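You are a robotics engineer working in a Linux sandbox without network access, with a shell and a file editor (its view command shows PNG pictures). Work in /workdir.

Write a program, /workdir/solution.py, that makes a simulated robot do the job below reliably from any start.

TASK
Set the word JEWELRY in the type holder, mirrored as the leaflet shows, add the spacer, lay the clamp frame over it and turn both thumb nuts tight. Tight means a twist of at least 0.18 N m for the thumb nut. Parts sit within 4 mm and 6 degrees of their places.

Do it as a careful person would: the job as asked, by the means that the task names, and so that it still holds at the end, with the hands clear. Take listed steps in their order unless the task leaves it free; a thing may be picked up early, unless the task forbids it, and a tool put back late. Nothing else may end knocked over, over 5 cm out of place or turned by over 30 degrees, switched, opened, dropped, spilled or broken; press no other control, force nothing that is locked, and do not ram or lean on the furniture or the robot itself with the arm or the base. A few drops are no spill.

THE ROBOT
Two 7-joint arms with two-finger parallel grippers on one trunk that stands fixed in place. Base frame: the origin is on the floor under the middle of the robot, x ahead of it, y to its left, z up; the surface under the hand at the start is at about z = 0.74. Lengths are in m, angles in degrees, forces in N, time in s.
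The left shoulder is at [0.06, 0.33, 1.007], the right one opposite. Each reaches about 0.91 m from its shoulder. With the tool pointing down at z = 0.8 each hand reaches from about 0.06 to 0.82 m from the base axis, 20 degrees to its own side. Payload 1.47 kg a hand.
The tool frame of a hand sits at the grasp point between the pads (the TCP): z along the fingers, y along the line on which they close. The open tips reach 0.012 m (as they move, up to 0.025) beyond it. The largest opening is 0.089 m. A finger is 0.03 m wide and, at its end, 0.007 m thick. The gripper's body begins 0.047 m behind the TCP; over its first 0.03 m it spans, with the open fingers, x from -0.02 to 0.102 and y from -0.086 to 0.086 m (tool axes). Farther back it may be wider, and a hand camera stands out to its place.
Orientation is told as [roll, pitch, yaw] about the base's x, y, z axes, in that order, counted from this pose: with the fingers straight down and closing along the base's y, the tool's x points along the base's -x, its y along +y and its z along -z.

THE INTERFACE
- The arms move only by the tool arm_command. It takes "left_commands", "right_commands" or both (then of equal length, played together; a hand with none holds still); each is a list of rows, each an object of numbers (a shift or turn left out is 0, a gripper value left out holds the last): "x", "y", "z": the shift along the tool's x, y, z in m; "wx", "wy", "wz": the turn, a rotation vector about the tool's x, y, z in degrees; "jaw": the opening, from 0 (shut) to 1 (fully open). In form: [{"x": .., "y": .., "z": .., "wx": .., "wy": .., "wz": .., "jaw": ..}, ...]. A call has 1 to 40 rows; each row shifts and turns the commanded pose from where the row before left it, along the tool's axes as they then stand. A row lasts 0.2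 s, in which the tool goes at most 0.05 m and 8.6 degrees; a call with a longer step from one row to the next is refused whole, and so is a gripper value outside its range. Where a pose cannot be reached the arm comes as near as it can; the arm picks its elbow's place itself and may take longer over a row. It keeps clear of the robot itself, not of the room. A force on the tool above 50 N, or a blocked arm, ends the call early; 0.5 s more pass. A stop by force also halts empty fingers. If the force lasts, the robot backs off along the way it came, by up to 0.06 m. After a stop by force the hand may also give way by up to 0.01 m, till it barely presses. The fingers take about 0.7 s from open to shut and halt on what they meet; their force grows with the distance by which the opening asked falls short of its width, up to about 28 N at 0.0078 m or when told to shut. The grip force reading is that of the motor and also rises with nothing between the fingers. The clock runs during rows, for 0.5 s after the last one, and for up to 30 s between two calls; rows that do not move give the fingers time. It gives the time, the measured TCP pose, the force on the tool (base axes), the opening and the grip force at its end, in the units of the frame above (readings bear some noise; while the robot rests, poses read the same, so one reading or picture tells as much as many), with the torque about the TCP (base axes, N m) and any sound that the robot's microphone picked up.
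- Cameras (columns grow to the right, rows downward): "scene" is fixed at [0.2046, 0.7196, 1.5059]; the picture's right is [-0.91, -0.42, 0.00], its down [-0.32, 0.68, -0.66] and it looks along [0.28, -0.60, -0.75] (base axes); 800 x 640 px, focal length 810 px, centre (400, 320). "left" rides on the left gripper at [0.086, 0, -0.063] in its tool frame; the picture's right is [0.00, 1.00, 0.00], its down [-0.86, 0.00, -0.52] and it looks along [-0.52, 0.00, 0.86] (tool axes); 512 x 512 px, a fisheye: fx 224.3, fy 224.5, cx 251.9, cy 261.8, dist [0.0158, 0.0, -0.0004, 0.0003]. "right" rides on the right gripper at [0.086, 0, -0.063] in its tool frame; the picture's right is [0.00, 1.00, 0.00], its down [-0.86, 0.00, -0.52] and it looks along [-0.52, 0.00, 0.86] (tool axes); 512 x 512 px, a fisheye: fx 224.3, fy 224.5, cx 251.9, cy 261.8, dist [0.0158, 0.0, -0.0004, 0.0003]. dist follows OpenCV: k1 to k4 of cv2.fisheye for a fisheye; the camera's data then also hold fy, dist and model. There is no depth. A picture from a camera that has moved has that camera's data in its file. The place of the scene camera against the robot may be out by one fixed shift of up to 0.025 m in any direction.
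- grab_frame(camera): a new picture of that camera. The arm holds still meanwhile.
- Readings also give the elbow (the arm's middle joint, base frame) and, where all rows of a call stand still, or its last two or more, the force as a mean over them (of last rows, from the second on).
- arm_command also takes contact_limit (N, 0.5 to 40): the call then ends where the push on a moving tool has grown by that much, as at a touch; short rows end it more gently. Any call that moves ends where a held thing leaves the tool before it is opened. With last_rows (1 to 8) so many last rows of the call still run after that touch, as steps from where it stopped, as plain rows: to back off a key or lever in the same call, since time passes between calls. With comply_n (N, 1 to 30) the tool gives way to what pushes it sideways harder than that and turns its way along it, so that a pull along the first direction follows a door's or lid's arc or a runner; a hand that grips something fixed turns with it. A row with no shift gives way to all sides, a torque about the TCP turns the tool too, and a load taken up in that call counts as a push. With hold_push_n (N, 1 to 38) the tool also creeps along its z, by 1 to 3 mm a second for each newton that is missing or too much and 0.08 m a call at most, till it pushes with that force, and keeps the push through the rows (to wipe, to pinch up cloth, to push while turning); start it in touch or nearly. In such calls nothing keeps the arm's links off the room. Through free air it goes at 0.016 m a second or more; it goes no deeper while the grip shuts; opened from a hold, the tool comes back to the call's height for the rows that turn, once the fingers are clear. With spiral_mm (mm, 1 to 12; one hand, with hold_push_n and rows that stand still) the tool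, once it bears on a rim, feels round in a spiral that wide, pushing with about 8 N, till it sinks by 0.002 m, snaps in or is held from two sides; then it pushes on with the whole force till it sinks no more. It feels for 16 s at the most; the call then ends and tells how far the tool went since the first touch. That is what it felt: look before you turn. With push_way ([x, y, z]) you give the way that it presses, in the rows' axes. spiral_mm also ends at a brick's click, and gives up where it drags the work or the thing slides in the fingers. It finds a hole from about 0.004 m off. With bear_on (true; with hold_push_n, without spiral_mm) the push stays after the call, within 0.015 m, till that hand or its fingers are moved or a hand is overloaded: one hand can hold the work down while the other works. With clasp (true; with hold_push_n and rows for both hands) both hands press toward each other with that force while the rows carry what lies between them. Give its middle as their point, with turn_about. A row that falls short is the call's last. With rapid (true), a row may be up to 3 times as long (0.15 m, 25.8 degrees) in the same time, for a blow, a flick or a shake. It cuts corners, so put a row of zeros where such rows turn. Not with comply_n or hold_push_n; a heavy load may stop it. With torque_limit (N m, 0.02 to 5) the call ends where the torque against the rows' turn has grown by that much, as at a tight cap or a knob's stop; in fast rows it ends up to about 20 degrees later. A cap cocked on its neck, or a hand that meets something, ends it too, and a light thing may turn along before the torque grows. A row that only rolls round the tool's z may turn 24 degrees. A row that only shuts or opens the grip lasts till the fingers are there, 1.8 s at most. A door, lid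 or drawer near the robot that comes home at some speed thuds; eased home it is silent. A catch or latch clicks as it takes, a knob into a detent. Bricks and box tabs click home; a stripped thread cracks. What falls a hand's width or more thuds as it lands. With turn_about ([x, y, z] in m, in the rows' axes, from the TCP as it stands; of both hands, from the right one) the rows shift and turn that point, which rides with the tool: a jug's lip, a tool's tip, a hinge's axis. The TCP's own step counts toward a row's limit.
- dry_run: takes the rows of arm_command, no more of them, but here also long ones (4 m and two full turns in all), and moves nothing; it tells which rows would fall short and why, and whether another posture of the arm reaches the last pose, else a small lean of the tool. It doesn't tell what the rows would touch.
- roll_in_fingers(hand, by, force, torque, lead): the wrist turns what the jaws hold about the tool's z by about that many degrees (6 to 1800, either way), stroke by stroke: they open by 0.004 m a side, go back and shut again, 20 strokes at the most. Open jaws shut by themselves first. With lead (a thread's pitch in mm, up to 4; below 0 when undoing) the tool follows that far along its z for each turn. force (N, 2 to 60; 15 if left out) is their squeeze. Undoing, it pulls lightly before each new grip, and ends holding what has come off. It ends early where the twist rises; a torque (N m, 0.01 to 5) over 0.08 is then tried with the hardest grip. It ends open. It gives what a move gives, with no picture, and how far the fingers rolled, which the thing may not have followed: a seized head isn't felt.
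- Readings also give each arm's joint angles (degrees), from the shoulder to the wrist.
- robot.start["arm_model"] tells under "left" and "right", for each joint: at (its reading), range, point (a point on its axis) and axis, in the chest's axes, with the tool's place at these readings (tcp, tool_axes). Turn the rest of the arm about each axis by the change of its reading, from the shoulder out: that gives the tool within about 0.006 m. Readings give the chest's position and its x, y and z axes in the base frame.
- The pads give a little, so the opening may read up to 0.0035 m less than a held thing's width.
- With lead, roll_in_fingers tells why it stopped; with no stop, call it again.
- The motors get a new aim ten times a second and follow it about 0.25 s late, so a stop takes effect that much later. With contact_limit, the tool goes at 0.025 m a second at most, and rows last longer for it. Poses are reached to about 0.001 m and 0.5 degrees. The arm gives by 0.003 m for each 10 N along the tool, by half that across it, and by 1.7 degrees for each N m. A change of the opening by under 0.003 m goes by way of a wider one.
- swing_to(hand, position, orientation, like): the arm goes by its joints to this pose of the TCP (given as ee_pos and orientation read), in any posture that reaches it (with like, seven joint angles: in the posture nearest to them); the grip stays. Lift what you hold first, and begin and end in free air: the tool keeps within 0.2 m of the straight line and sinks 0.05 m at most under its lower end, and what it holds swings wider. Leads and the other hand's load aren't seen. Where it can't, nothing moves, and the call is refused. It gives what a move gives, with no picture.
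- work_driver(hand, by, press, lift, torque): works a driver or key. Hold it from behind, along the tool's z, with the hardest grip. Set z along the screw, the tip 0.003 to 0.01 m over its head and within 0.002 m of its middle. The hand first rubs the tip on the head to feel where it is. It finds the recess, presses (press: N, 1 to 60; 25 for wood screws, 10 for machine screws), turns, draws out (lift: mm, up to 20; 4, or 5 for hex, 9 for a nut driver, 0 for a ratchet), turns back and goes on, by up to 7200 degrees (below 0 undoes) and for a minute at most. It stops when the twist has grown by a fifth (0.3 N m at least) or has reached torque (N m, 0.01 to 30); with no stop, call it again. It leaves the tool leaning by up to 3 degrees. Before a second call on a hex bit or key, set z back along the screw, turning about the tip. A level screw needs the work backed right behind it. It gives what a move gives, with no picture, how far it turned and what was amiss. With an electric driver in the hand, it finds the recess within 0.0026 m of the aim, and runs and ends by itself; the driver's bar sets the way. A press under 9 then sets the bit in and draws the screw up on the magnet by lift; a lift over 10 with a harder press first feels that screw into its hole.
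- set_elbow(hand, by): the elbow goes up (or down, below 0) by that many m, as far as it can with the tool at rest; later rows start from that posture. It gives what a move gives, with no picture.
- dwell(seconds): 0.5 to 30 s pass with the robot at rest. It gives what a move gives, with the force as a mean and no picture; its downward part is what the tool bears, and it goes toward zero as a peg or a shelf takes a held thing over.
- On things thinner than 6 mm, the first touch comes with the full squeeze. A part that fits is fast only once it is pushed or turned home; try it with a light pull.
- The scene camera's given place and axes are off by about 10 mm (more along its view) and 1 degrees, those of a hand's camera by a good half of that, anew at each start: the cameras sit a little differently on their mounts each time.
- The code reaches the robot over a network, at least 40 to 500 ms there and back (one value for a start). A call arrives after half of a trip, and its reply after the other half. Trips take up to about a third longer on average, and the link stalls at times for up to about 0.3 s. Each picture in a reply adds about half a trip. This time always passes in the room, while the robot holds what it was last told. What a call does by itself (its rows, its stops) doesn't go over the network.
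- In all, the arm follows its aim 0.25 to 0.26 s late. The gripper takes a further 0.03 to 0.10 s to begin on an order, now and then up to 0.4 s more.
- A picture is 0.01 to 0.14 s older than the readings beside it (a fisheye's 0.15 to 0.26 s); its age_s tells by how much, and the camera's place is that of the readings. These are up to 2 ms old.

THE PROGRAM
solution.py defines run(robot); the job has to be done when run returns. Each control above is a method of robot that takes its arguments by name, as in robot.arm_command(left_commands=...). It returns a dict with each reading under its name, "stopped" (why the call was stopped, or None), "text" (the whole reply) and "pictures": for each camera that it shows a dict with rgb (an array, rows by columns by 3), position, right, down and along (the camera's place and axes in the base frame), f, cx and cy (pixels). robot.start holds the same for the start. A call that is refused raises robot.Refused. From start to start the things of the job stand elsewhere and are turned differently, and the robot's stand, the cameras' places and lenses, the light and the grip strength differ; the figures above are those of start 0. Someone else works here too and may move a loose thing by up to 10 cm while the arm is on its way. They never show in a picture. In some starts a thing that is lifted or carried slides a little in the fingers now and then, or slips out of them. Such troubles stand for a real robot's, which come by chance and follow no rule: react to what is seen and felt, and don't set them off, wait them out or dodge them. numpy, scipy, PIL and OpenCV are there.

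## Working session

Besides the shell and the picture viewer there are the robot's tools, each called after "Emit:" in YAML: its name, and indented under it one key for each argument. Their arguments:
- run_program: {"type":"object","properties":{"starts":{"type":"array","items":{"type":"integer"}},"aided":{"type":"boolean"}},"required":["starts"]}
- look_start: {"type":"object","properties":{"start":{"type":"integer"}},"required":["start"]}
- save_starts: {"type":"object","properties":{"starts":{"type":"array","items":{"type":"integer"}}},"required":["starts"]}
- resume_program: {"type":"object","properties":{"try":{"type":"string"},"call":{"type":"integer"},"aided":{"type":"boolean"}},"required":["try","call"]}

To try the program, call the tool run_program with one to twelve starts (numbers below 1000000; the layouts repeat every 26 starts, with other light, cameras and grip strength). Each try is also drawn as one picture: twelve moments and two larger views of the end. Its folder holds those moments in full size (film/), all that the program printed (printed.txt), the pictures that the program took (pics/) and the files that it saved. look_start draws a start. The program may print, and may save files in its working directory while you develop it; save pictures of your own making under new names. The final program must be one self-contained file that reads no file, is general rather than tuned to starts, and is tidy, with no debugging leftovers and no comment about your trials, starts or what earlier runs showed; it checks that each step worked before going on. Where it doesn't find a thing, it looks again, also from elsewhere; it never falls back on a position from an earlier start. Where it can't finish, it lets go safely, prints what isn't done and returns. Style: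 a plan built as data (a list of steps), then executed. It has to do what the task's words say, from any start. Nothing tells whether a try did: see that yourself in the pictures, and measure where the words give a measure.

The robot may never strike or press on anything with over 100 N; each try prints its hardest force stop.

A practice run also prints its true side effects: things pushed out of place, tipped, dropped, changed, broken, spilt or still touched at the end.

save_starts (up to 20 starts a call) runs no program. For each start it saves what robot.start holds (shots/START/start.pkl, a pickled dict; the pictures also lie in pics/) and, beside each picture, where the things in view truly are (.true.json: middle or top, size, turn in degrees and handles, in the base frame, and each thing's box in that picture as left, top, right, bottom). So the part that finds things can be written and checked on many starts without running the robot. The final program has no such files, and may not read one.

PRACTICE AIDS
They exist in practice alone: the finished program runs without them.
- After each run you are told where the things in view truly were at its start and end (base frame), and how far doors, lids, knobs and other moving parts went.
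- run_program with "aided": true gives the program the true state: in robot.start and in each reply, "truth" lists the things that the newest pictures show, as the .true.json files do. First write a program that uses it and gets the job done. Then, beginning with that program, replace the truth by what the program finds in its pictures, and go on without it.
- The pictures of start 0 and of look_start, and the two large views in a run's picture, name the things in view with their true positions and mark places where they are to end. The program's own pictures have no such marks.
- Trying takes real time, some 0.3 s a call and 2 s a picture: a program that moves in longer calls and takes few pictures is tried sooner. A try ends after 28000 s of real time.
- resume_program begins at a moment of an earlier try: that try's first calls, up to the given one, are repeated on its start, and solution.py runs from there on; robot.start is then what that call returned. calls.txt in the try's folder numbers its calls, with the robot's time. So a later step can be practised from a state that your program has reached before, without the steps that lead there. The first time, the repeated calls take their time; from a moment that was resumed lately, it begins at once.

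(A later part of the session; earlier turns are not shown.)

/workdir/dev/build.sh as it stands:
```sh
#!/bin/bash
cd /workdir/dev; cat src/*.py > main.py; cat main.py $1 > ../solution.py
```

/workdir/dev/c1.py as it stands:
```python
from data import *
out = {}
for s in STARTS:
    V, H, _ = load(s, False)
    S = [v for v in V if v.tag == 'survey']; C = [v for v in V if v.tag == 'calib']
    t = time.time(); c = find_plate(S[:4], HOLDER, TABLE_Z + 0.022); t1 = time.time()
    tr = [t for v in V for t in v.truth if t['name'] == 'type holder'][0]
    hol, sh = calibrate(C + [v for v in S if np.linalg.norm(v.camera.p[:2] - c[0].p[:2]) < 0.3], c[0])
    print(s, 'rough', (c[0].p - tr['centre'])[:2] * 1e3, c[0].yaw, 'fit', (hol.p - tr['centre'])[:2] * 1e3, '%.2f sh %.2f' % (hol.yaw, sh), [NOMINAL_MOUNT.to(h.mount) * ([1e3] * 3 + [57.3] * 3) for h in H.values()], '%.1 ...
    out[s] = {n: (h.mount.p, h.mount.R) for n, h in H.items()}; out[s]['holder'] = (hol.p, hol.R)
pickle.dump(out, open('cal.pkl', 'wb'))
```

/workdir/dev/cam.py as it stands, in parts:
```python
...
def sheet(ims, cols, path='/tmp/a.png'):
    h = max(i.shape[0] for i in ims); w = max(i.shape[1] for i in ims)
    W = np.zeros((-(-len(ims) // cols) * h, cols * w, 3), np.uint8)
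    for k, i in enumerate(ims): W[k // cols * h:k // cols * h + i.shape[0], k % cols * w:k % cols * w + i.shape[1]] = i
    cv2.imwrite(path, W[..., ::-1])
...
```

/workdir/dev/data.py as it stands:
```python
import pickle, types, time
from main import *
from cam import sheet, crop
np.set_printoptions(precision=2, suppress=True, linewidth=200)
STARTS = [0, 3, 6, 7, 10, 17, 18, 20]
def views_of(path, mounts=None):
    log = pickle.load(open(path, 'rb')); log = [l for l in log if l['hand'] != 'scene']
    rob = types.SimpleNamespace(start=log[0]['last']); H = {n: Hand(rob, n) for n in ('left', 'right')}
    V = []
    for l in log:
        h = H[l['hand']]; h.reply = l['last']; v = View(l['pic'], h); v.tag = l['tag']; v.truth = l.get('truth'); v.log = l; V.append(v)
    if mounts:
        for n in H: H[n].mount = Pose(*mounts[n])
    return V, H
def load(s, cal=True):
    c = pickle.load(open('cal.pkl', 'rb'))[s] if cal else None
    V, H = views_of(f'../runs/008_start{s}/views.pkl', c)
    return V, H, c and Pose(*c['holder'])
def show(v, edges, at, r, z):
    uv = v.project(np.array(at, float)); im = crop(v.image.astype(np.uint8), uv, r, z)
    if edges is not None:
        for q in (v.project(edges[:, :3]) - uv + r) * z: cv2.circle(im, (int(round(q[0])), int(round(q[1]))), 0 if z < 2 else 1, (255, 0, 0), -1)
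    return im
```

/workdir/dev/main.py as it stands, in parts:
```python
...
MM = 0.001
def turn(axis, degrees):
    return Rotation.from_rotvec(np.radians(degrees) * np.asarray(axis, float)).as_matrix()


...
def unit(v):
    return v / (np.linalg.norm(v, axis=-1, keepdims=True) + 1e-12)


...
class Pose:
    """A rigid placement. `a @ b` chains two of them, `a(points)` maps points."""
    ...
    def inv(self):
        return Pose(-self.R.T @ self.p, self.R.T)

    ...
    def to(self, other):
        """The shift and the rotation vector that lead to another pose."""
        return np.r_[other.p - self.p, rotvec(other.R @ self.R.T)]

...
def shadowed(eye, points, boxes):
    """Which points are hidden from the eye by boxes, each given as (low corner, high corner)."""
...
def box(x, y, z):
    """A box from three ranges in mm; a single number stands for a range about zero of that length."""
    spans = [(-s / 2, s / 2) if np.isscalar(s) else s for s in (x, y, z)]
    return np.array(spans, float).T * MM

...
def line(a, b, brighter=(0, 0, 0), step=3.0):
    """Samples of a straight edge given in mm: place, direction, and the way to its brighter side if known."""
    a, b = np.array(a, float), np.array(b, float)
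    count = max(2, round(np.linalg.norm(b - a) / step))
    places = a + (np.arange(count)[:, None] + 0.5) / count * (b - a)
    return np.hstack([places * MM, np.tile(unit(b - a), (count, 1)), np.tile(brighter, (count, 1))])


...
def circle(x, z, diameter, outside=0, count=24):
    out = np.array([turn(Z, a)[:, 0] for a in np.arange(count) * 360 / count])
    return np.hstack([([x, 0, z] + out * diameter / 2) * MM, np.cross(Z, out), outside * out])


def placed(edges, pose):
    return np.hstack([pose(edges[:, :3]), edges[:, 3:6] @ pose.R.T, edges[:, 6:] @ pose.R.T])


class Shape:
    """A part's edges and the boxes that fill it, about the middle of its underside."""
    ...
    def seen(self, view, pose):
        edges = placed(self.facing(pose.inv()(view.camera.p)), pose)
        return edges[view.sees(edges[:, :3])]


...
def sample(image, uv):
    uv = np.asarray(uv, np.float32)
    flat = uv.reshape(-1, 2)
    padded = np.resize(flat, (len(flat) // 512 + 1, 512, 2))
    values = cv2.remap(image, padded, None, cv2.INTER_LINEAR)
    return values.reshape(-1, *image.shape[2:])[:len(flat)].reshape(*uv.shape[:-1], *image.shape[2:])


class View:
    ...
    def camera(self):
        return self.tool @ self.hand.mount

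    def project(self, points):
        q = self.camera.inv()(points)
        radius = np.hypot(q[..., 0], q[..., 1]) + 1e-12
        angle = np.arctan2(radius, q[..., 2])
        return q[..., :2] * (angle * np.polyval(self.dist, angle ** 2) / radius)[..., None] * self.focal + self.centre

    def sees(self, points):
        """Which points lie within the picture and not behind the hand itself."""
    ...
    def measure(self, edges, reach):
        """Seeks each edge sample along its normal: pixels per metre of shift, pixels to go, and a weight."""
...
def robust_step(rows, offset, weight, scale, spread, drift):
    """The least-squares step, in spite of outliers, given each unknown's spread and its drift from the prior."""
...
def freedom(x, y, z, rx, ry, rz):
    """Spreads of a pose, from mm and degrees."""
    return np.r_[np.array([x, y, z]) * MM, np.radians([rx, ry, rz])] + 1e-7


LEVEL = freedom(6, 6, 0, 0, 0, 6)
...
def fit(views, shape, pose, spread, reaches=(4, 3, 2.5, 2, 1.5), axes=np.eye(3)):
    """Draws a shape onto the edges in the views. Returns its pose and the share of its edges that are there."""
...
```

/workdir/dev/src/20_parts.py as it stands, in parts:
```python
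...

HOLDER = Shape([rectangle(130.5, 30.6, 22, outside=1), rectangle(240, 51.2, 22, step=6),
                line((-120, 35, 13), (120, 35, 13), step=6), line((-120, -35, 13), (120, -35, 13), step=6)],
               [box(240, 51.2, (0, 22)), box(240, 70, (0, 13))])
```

View /tmp/a.png

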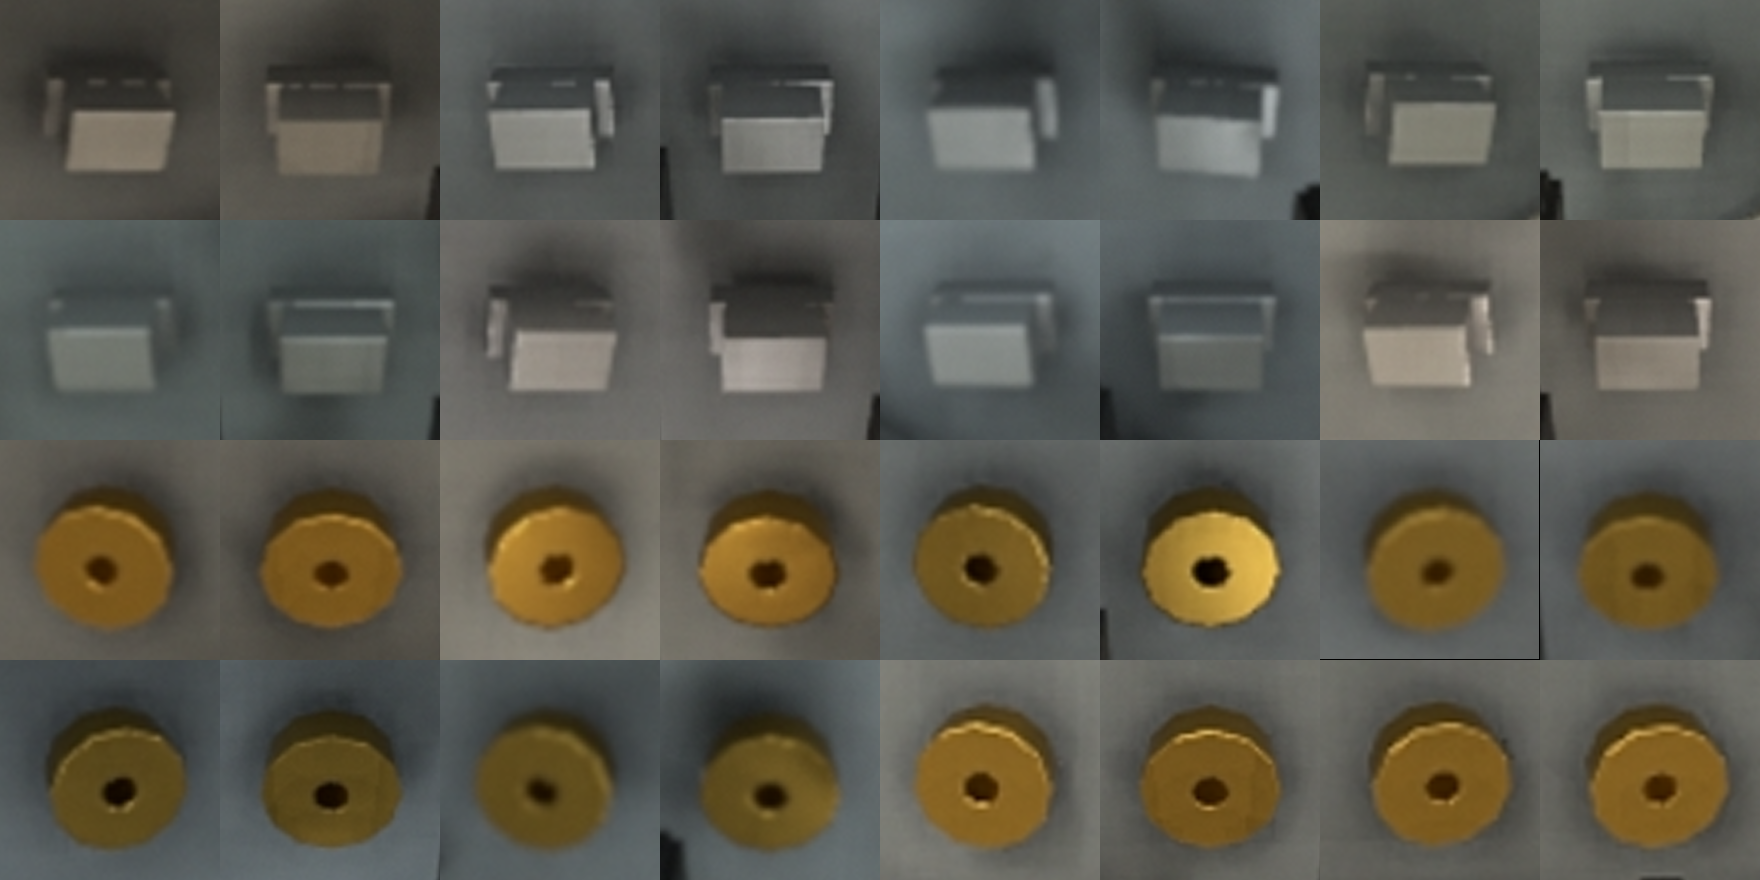

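View /tmp/b.png

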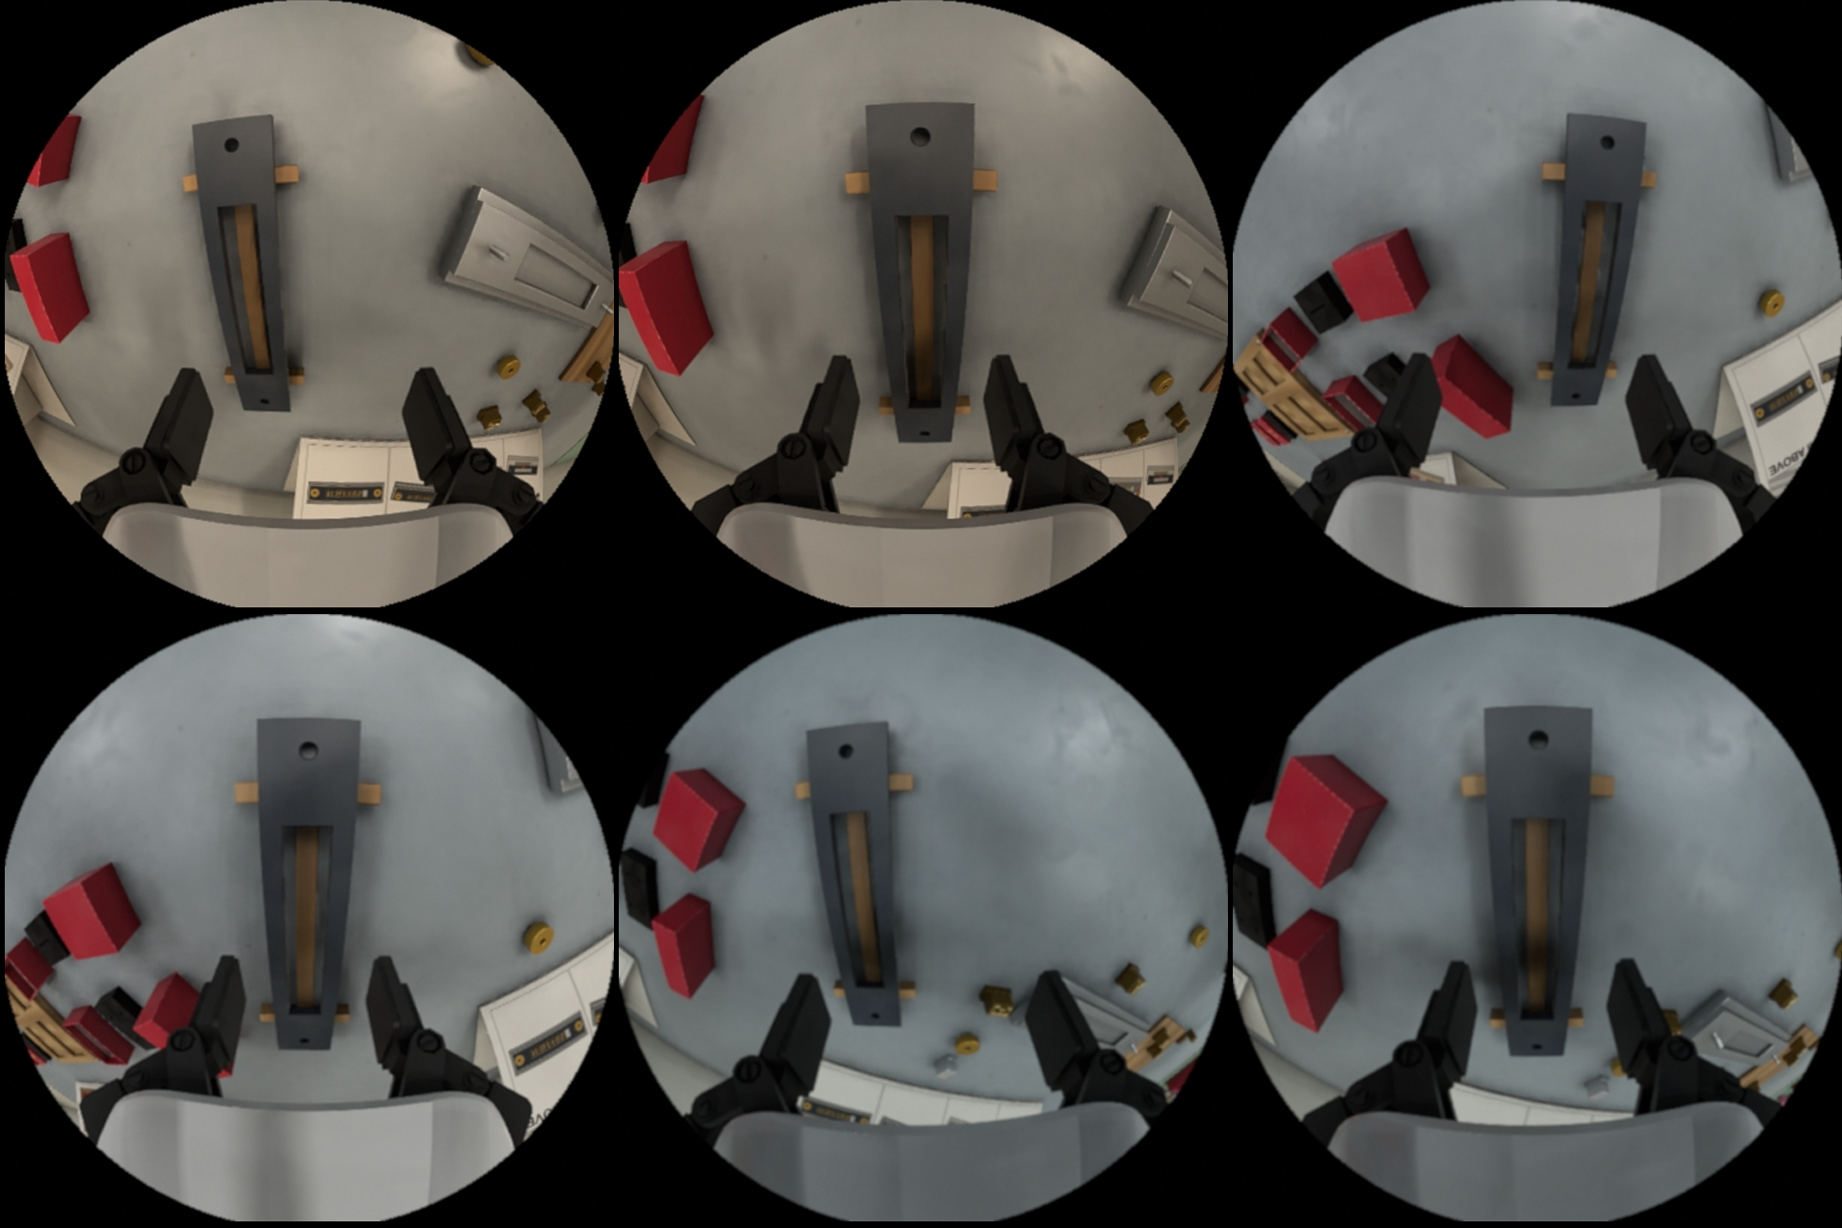

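```bash
cd /workdir/dev; cat > dims.py <<'E'
from data import *
def groups(key, starts=STARTS, upright=True):
    out=[]
    for s in starts:
        V,H,hol=load(s)
        tags=[]
        for v in V:
            if isinstance(v.tag,tuple) and key in v.tag[0] and v.tag not in tags: tags.append(v.tag)
        for t in tags:
            vs=[v for v in V if v.tag==t]
            tr=[q for q in vs[-1].truth if q['name']==t[0]]
            tr=min(tr,key=lambda q:np.linalg.norm(np.subtract(q['centre'],t[1]))) if tr else None
            if tr is None or np.linalg.norm(np.subtract(tr['centre'],t[1]))>0.003: continue
            if upright and tr['tilt']>1: continue
            extra=[v for v in V if v.tag!=t and np.linalg.norm(v.camera.p-t[1])<0.21 and v.sees(np.array([t[1]]))[0] and any(q['name']==t[0] and np.linalg.norm(np.subtract(q['centre'],t[1]))<0.002 for q in v.truth)]
            out.append(dict(s=s,views=vs,extra=extra,truth=tr,pose=Pose([*tr['centre'][:2],tr['foot_top_z'][0]],turn(Z,tr['yaw']))))
    return out
def fit_dims(G, make, d, spread=LEVEL, its=6, extra=True):
    """make(d, g) -> Shape with a fixed number of samples"""
    d=np.array(d,float); d0=d.copy()
    for it in range(its):
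        reach=[2.5,2,2,1.5,1.5,1.5,1.5,1.5][it]; sysm=[]
        for g in G:
            vs=g['views']+(g['extra'] if extra else [])
            sh=make(d,g); g['fit'],g['share']=fit(vs,sh,g.get('fit',g['pose']),spread,(reach,reach))
            J=np.stack([(make(d+1e-3*e,g).edges[:,:3]-sh.edges[:,:3])/1e-3 for e in np.eye(len(d))],-1)
            for v in vs:
                m=~shadowed(g['fit'].inv()(v.camera.p),sh.edges[:,:3],sh.boxes); E=placed(sh.edges,g['fit']); m&=v.sees(E[:,:3])
                if not m.any(): continue
                gain,off,w=v.measure(E[m],reach)
                sysm.append((np.einsum('nk,nkd->nd',gain@g['fit'].R,J[m]),off,w))
        rows,off,w=map(np.concatenate,zip(*sysm))
        d=d+robust_step(rows,off,w,0.35*reach,np.ones(len(d)),d-d0)
    print('dims',d,'share %.2f'%np.mean([g['share'] for g in G]))
    e=np.array([g['pose'].to(g['fit'])*([1e3]*3+[57.3]*3) for g in G]); print('err mean',e.mean(0),'std',e.std(0),'max',abs(e).max(0))
    return d
def L(a,b,n,br=(0,0,0)):
    return line(a,b,br,step=np.linalg.norm(np.subtract(a,b))/n)
def RE(l,w,z,n,m,o=0):
    x,y=l/2,w/2
    return np.vstack([L((-x,s*y,z),(x,s*y,z),n,o*s*Y) for s in (-1,1)]+[L((s*x,-y,z),(s*x,y,z),m,o*s*X) for s in (-1,1)])
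def posts(l,w,z0,z1,n): return np.vstack([L((a*l/2,b*w/2,z0),(a*l/2,b*w/2,z1),n) for a in (-1,1) for b in (-1,1)])
if __name__=='__main__':
    def letter(d,g):
        w=g['truth']['size'][0]*1e3; fw,fl,fh,bw,bl,bh=d; fw+=w; bw+=w
        return Shape([RE(fw,fl,0,6,10),RE(fw,fl,fh,6,10),RE(bw,bl,bh,6,8),posts(fw,fl,0,fh,2),posts(bw,bl,fh,bh,6)],[box(fw,fl,(0,fh)),box(bw,bl,(0,bh))])
    G=groups('letter'); d=fit_dims(G,letter,[0,27,7,-0.5,20.5,22])
    ims=[show(v,letter(d,g).seen(v,g['fit']),g['truth']['centre'],40,4) for g in G[:6] for v in g['views']]
    G=groups('spacer'); d=fit_dims(G,letter,[0,27,7,-0.5,20.5,21])
    ims+=[show(v,letter(d,g).seen(v,g['fit']),g['truth']['centre'],40,4) for g in G[:3] for v in g['views']]
    def nut(d,g): return Shape([circle(0,d[0],d[1]),circle(0,d[0],d[2],1,10),circle(0,d[3],d[1])],[box(19,19,(0,d[0]))]+[box(d[1]*np.cos(a),d[1]*np.sin(a),(d[3],d[0])) for a in np.radians([10,25,45,65,80])])
    G=groups('thumb'); d=fit_dims(G,nut,[14,27,6,4],freedom(6,6,0,0,0,0))
    ims+=[show(v,nut(d,g).seen(v,g['fit']),g['truth']['centre'],40,4) for g in G[:3] for v in g['views']]
    sheet(ims,6)
    def frame(d,g): return Shape([RE(d[0],d[1],d[2],30,8),RE(d[3],d[4],d[2],24,6),circle(d[5],d[2],d[6],1,12),circle(-d[5],d[2],d[6],1,12)],[box(d[0],d[1],(0,d[2]))])
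    G=groups('clamp'); d=fit_dims(G,frame,[228,44,8,128,22,99,8])
    sheet([show(v,frame(d,g).seen(v,g['fit']),g['truth']['centre'],190,2) for g in G[:3] for v in g['views'][1:]],3,'/tmp/b.png')
E
time python dims.py
```

```text
dims [-0.82 26.75  8.89 -0.44 20.85 23.55] share 0.68
err mean [-0.07  0.03  0.    0.   -0.    0.07] std [0.31 0.33 0.   0.   0.   0.44] max [0.75 1.07 0.   0.   0.   1.16]
dims [-0.62 26.7   8.67 -0.15 20.76 22.15] share 0.70
err mean [-0.04 -0.1   0.    0.   -0.    0.14] std [0.54 0.4  0.   0.   0.   0.55] max [0.92 0.71 0.   0.   0.   0.87]
dims [15.01 26.28  6.25  5.56] share 0.80
err mean [-0.16  0.09  0.    0.   -0.    0.  ] std [0.19 0.34 0.   0.   0.   0.  ] max [0.56 0.72 0.   0.   0.   0.  ]
dims [227.87  44.08   9.16 129.66  23.15  98.97   7.7 ] share 0.76
err mean [-0.15  0.02  0.    0.   -0.    0.1 ] std [0.29 0.2  0.   0.   0.   0.27] max [0.59 0.39 0.   0.   0.   0.44]
real	0m12.860s
user	0m11.568s
sys	0m1.423s
```

View /tmp/a.png

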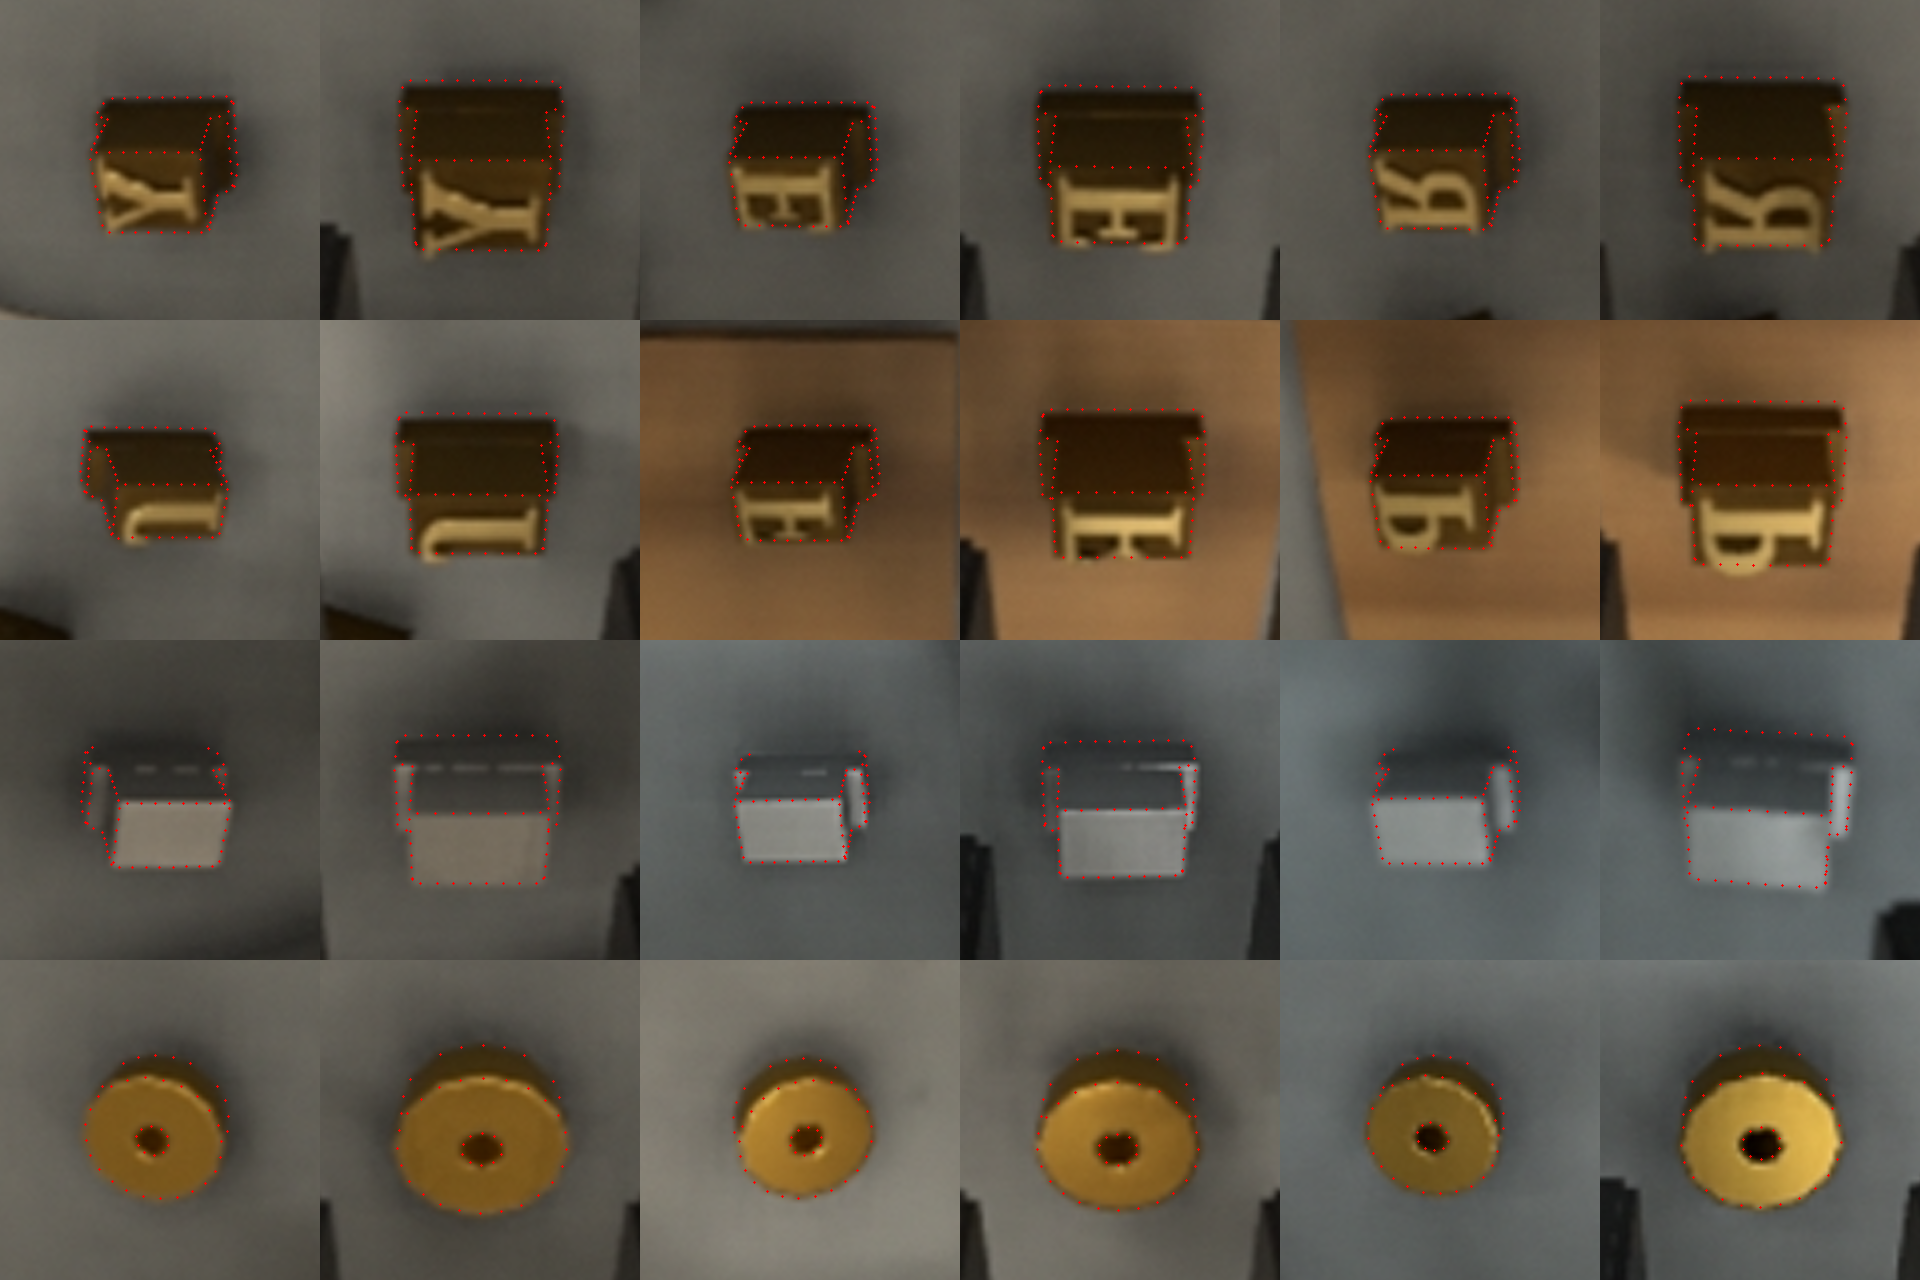

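```bash
cd /workdir/dev; sed -i 's/30.6, 22, outside=1), rectangle(240, 51.2, 22/30.6, 21, outside=1), rectangle(240, 51.2, 21/; s/(-120, 35, 13), (120, 35, 13)/(-120, 35, 12), (120, 35, 12)/; s/(-120, -35, 13), (120, -35, 13)/(-120, -35, 12), (120, -35, 12)/; s/box(240, 51.2, (0, 22)), box(240, 70, (0, 13))/box(240, 51.2, (0, 21)), box(240, 70, (0, 12))/' src/20_parts.py; ./build.sh; python c1.py | cut -c1-90; cat > dims2.py <<'E'
from dims import *
G=[]
for s in STARTS:
    V,H,hol=load(s); G.append(dict(views=[v for v in V if v.tag=='calib'],extra=[],pose=hol))
def holder(d,g): return Shape([RE(d[0],d[1],21,30,10,1),RE(d[2],d[3],21,40,10),RE(d[2],d[4],d[5],40,10)[:80],circle(d[6],d[7],d[8],0,8),circle(-d[6],d[7],d[8],0,8)],[box(d[2],d[3],(0,21)),box(d[2],d[4],(0,d[5]))])
d=fit_dims(G,holder,[130.5,30.6,240,51.2,70,12,99,38,5])
def holder2(d,g): return Shape([RE(d[0],d[1],d[2],30,10,-1)],[box((-120,-d[0]/2),70,(0,20)),box((d[0]/2,120),70,(0,20)),box(240,(-25,-d[1]/2),(0,20)),box(240,(d[1]/2,25),(0,20))])
for g in G: del g['fit']
d2=fit_dims(G,holder2,[129,28,14],freedom(0,0,0,0,0,0))
g=G[0]
sheet([show(v,np.vstack([holder(d,g).seen(v,g['pose']),holder2(d2,g).seen(v,g['pose'])]),g['pose']([x,0,0.02]),45,5) for v in g['views'][:4] for x in (-0.065,0.075)],4)
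E
python dims2.py; cp /tmp/a.png /tmp/c.png; python dims.py
```

```text
0 rough [-4.  2.] -89.99999999999999 fit [-0.13  0.06] -89.94 sh 0.74 [array([-1.74, -2.37
3 rough [-6.  8.] -89.99999999999999 fit [-0.12  0.03] -89.89 sh 0.77 [array([ -2.49,  -6.
6 rough [-6.  0.] -89.99999999999999 fit [-0.33 -0.17] -90.08 sh 0.74 [array([-7.94,  0.02
7 rough [-6.  6.] -89.99999999999999 fit [-0.35  0.28] -90.05 sh 0.77 [array([-4.33, -7.17
10 rough [12.  4.] -89.99999999999999 fit [-0.07  0.08] -89.91 sh 0.75 [array([ 9.27, -2.0
17 rough [2. 8.] -89.99999999999999 fit [-0.1  -0.08] -90.05 sh 0.74 [array([ 1.25, -3.34,
18 rough [-8. -2.] -89.99999999999999 fit [-0.26  0.1 ] -90.06 sh 0.73 [array([-6.99,  1.9
20 rough [-8.  6.] -89.99999999999999 fit [-0.18  0.15] -89.93 sh 0.77 [array([ 1.73,  3.1
dims [130.41  30.47 240.25  51.23  68.86  13.68  98.82  38.53   3.67] share 0.75
err mean [ 0.04  0.04  0.    0.   -0.    0.01] std [0.02 0.03 0.   0.   0.   0.01] max [0.07 0.09 0.   0.   0.   0.03]
dims [128.05  28.21  14.52] share 0.82
err mean [ 0.  0.  0. -0.  0.  0.] std [0. 0. 0. 0. 0. 0.] max [0. 0. 0. 0. 0. 0.]
dims [-0.82 26.75  8.89 -0.44 20.85 23.55] share 0.68
err mean [-0.07  0.03  0.    0.   -0.    0.07] std [0.31 0.33 0.   0.   0.   0.44] max [0.75 1.07 0.   0.   0.   1.16]
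dims [-0.62 26.7   8.67 -0.15 20.76 22.15] share 0.70
err mean [-0.04 -0.1   0.    0.   -0.    0.14] std [0.54 0.4  0.   0.   0.   0.55] max [0.92 0.71 0.   0.   0.   0.87]
dims [15.01 26.28  6.25  5.56] share 0.80
err mean [-0.16  0.09  0.    0.   -0.    0.  ] std [0.19 0.34 0.   0.   0.   0.  ] max [0.56 0.72 0.   0.   0.   0.  ]
dims [227.87  44.08   9.16 129.66  23.15  98.97   7.7 ] share 0.76
err mean [-0.15  0.02  0.    0.   -0.    0.1 ] std [0.29 0.2  0.   0.   0.   0.27] max [0.59 0.39 0.   0.   0.   0.44]
```

View /tmp/c.png

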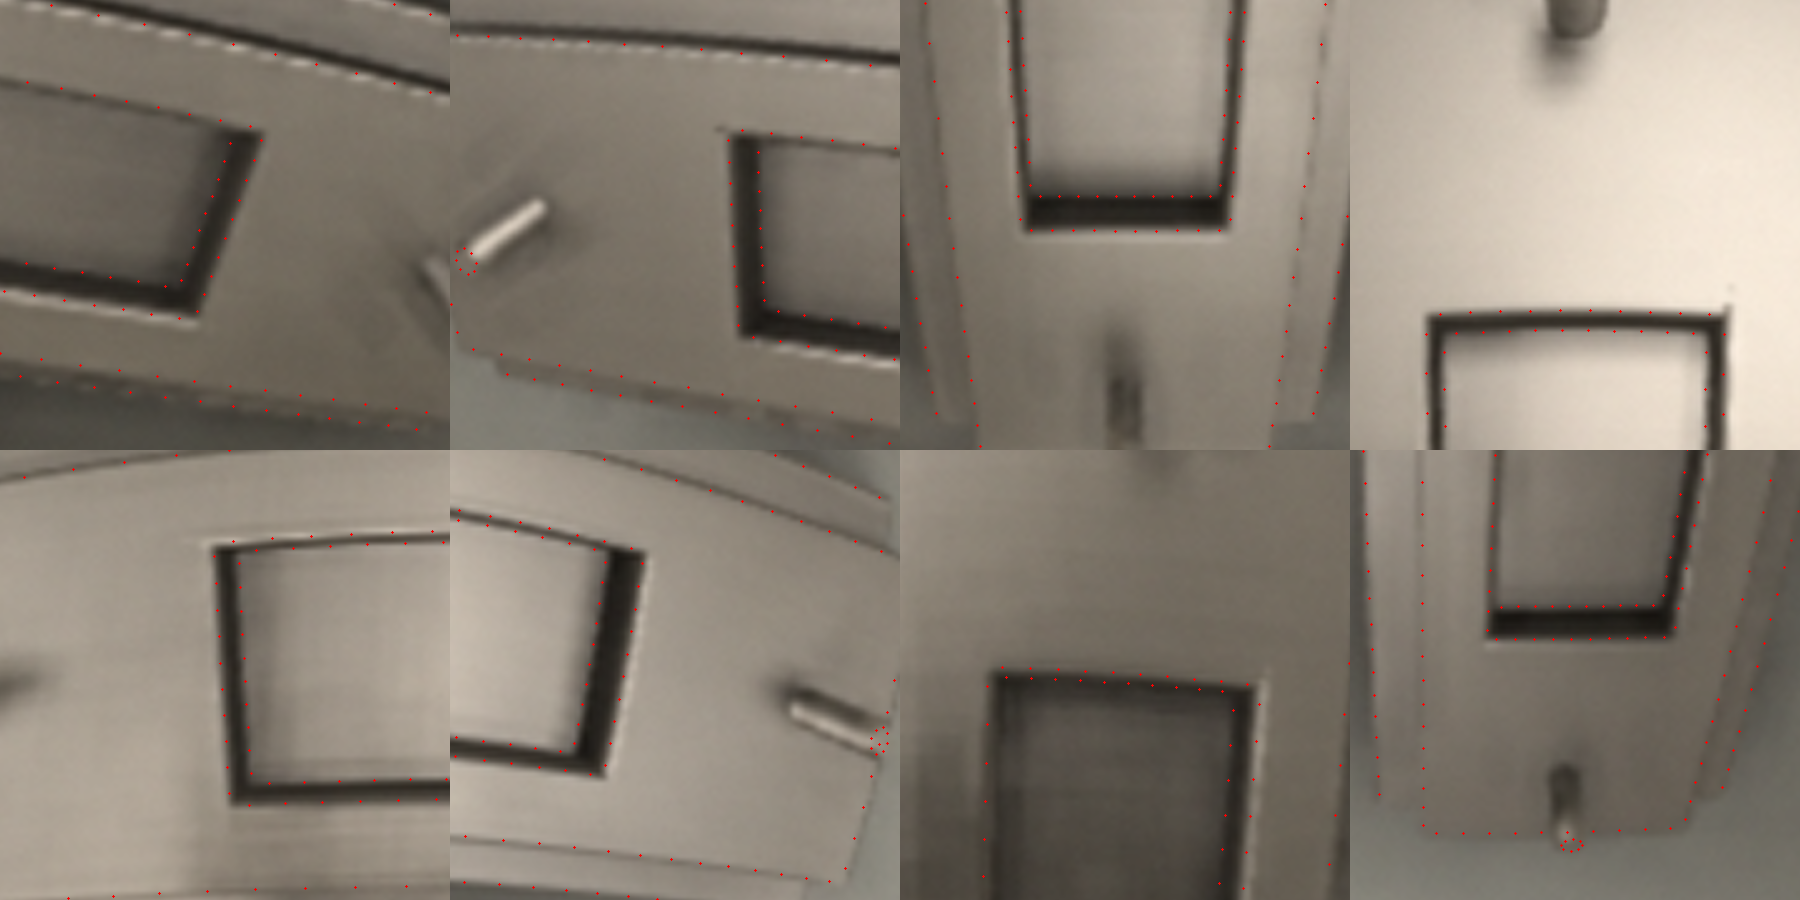

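```bash
cd /workdir/dev; sed -i 's/TABLE_Z + 0.022/TABLE_Z + 0.021/' c1.py; sed -i 's/(-120, 35, 12), (120, 35, 12)/(-120, 34.5, 13.6), (120, 34.5, 13.6)/; s/(-120, -35, 12), (120, -35, 12)/(-120, -34.5, 13.6), (120, -34.5, 13.6)/; s/box(240, 70, (0, 12))/box(240, 69, (0, 13.6))/' src/20_parts.py; ./build.sh; python c1.py | cut -c1-190;  python dims2.py; python dims.py
```

```text
0 rough [-4.  2.] -89.99999999999999 fit [-0.22  0.07] -89.89 sh 0.80 [array([-1.95, -2.38,  3.39,  0.04, -0.3 , -0.57]), array([ 2.24,  0.62, -0.14,  0.08, -0.2 ,  0.25])] 0.4 1.6
3 rough [-4.  8.] -89.99999999999999 fit [-0.21  0.03] -89.87 sh 0.81 [array([-2.59, -6.62, -9.02, -0.85,  0.46,  0.07]), array([ 1.34,  0.05, -7.48, -0.05, -0.51, -0.44])] 0.5 1.6
6 rough [-6. -2.] -89.99999999999999 fit [-0.38 -0.15] -90.06 sh 0.78 [array([-7.85,  0.  ,  5.63,  0.49,  0.61,  0.14]), array([-3.48, -2.69, -1.52, -0.4 ,  0.29,  0.55])] 0.5 1.4
7 rough [-6.  6.] -89.99999999999999 fit [-0.42  0.31] -89.99 sh 0.82 [array([-4.39, -7.24,  0.75, -0.3 , -0.49, -0.11]), array([-7.21,  0.4 , -2.25, -0.41, -0.35,  0.04])] 0.4 1.5
10 rough [12.  4.] -89.99999999999999 fit [-0.16  0.11] -89.86 sh 0.80 [array([ 9.08, -2.13, -4.06,  0.32,  0.78,  0.15]), array([-1.09, -2.28, -3.21,  0.06, -0.26, -0.12])] 0.5 1.5
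17 rough [0. 6.] -89.99999999999999 fit [-0.2  -0.05] -90.02 sh 0.80 [array([ 0.97, -3.54, -4.16,  0.37,  0.34, -0.09]), array([ 3.11, -0.21,  5.98, -0.01, -0.3 , -0.13])] 0.5 1.6
18 rough [-8.  0.] -89.99999999999999 fit [-0.34  0.11] -90.06 sh 0.76 [array([-6.87,  2.  ,  6.02,  0.08, -0.11,  0.19]), array([-6.25, -0.64, 11.46, -0.17,  0.08, -0.31])] 0.5 1.4
20 rough [-8.  4.] -89.99999999999999 fit [-0.27  0.15] -89.91 sh 0.82 [array([ 1.56,  3.23, -6.97,  0.04, -0.61, -0.38]), array([ 1.72, -2.42,  4.21,  0.15,  0.13,  0.14])] 0.4 1.4
dims [130.34  30.44 240.16  51.19  68.76  13.85  98.69  38.65   3.67] share 0.75
err mean [ 0.11  0.03  0.    0.   -0.   -0.02] std [0.02 0.02 0.   0.   0.   0.01] max [0.14 0.07 0.   0.   0.   0.04]
dims [127.83  28.19  14.73] share 0.80
err mean [ 0.  0.  0. -0.  0. -0.] std [0. 0. 0. 0. 0. 0.] max [0. 0. 0. 0. 0. 0.]
dims [-0.73 26.77  7.69 -0.44 20.85 22.56] share 0.67
err mean [-0.04  0.04  0.   -0.   -0.    0.11] std [0.31 0.34 0.   0.   0.   0.38] max [0.62 0.93 0.   0.   0.   0.83]
dims [-0.37 26.68  7.51 -0.15 20.76 21.18] share 0.65
err mean [-0.05 -0.08  0.    0.   -0.    0.16] std [0.51 0.43 0.   0.   0.   0.54] max [0.91 0.68 0.   0.   0.   0.89]
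dims [14.06 26.27  6.25  4.65] share 0.80
err mean [-0.16  0.12  0.    0.   -0.    0.  ] std [0.19 0.34 0.   0.   0.   0.  ] max [0.57 0.74 0.   0.   0.   0.  ]
dims [227.85  44.06   8.2  129.71  23.14  98.96   7.71] share 0.76
err mean [-0.08  0.03  0.    0.    0.    0.11] std [0.27 0.2  0.   0.   0.   0.28] max [0.49 0.37 0.   0.   0.   0.47]
```

```bash
cd /workdir/dev
cat > glyph.py <<'E'
from dims import *
def letter(w,bh=22.5):
    fw,fl,fh,bw,bl=w-0.6,26.8,7.6,w-0.4,20.85
    return Shape([RE(fw,fl,0,6,10),RE(fw,fl,fh,6,10),RE(bw,bl,bh,6,8),posts(fw,fl,0,fh,2),posts(bw,bl,fh,bh,6)],[box(fw,fl,(0,fh)),box(bw,bl,(0,bh))])
res=0.25; g=np.stack(np.meshgrid(np.arange(-13,13,res)+res/2,-np.arange(-11,11,res)-res/2),-1)
P=np.dstack([g,np.full(g.shape[:2],24.8)])*MM
out={}; ims=[]
for k in 'jewlryfp':
    G=groups(f'letter {k} '); acc=[]; ws=[]
    for q in G:
        w=q['truth']['size'][0]*1e3
        pose,_=fit(q['views']+q['extra'],letter(w),q['pose'],LEVEL,(2,1.5,1.5))
        for v in q['views']+q['extra']:
            ray=v.camera.p-pose([0,0,0.025])
            if np.linalg.norm(ray)>0.17 or unit(ray)[2]<0.72: continue
            im=sample(v.image,v.project(pose(P)))[...,:2].mean(2)
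            m=(abs(g[...,0])<w/2-1.5)&(abs(g[...,1])<9.5); lo,hi=np.percentile(im[m],[15,92])
            if hi>1.7*lo: acc.append(np.clip((im-lo)/(hi-lo),0,1))
    out[k]=np.median(acc,0); print(k,len(G),len(acc))
    ims.append(cv2.resize((out[k]*255).astype(np.uint8),None,fx=3,fy=3)[...,None].repeat(3,2))
    def mk(d,q): return letter(d[0])
    fit_dims(G,mk,[w],its=3)
pickle.dump(out,open('glyphs.pkl','wb')); sheet(ims,4)
E
python glyph.py | grep -v err
cat > d4.py <<'E'
from data import *
def bal(im):
    s=cv2.GaussianBlur(im,(0,0),0.8)+3; l=np.log(s)
    m=(abs(l[...,0]-l[...,2])<0.45)&(s[...,1]>45)
    return l-np.median(l[m],0)
ims=[]
for s in (3,6,18):
    V,H,hol=load(s); S=[v for v in V if v.tag=='survey']
    for v in (S[1],):
        l=bal(v.image); ims+=[v.image.astype(np.uint8),cv2.applyColorMap(np.clip((l[...,1]-l[...,2])*200,0,255).astype(np.uint8),cv2.COLORMAP_TURBO)[...,::-1],cv2.applyColorMap(np.clip((l[...,0]-l[...,1])*400,0,255).astype(np.uint8),cv2.COLORMAP_TURBO)[...,::-1]]
sheet(ims,3,'/tmp/b.png')
E
python d4.py
```

```text
j 7 31
dims [11.93] share 0.68
e 15 78
dims [14.92] share 0.64
w 6 29
dims [23.36] share 0.69
l 7 35
dims [13.65] share 0.67
r 8 28
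dims [16.78] share 0.67
y 5 27
dims [17.76] share 0.68
f 8 27
dims [13.03] share 0.69
p 8 30
dims [15.91] share 0.65
```

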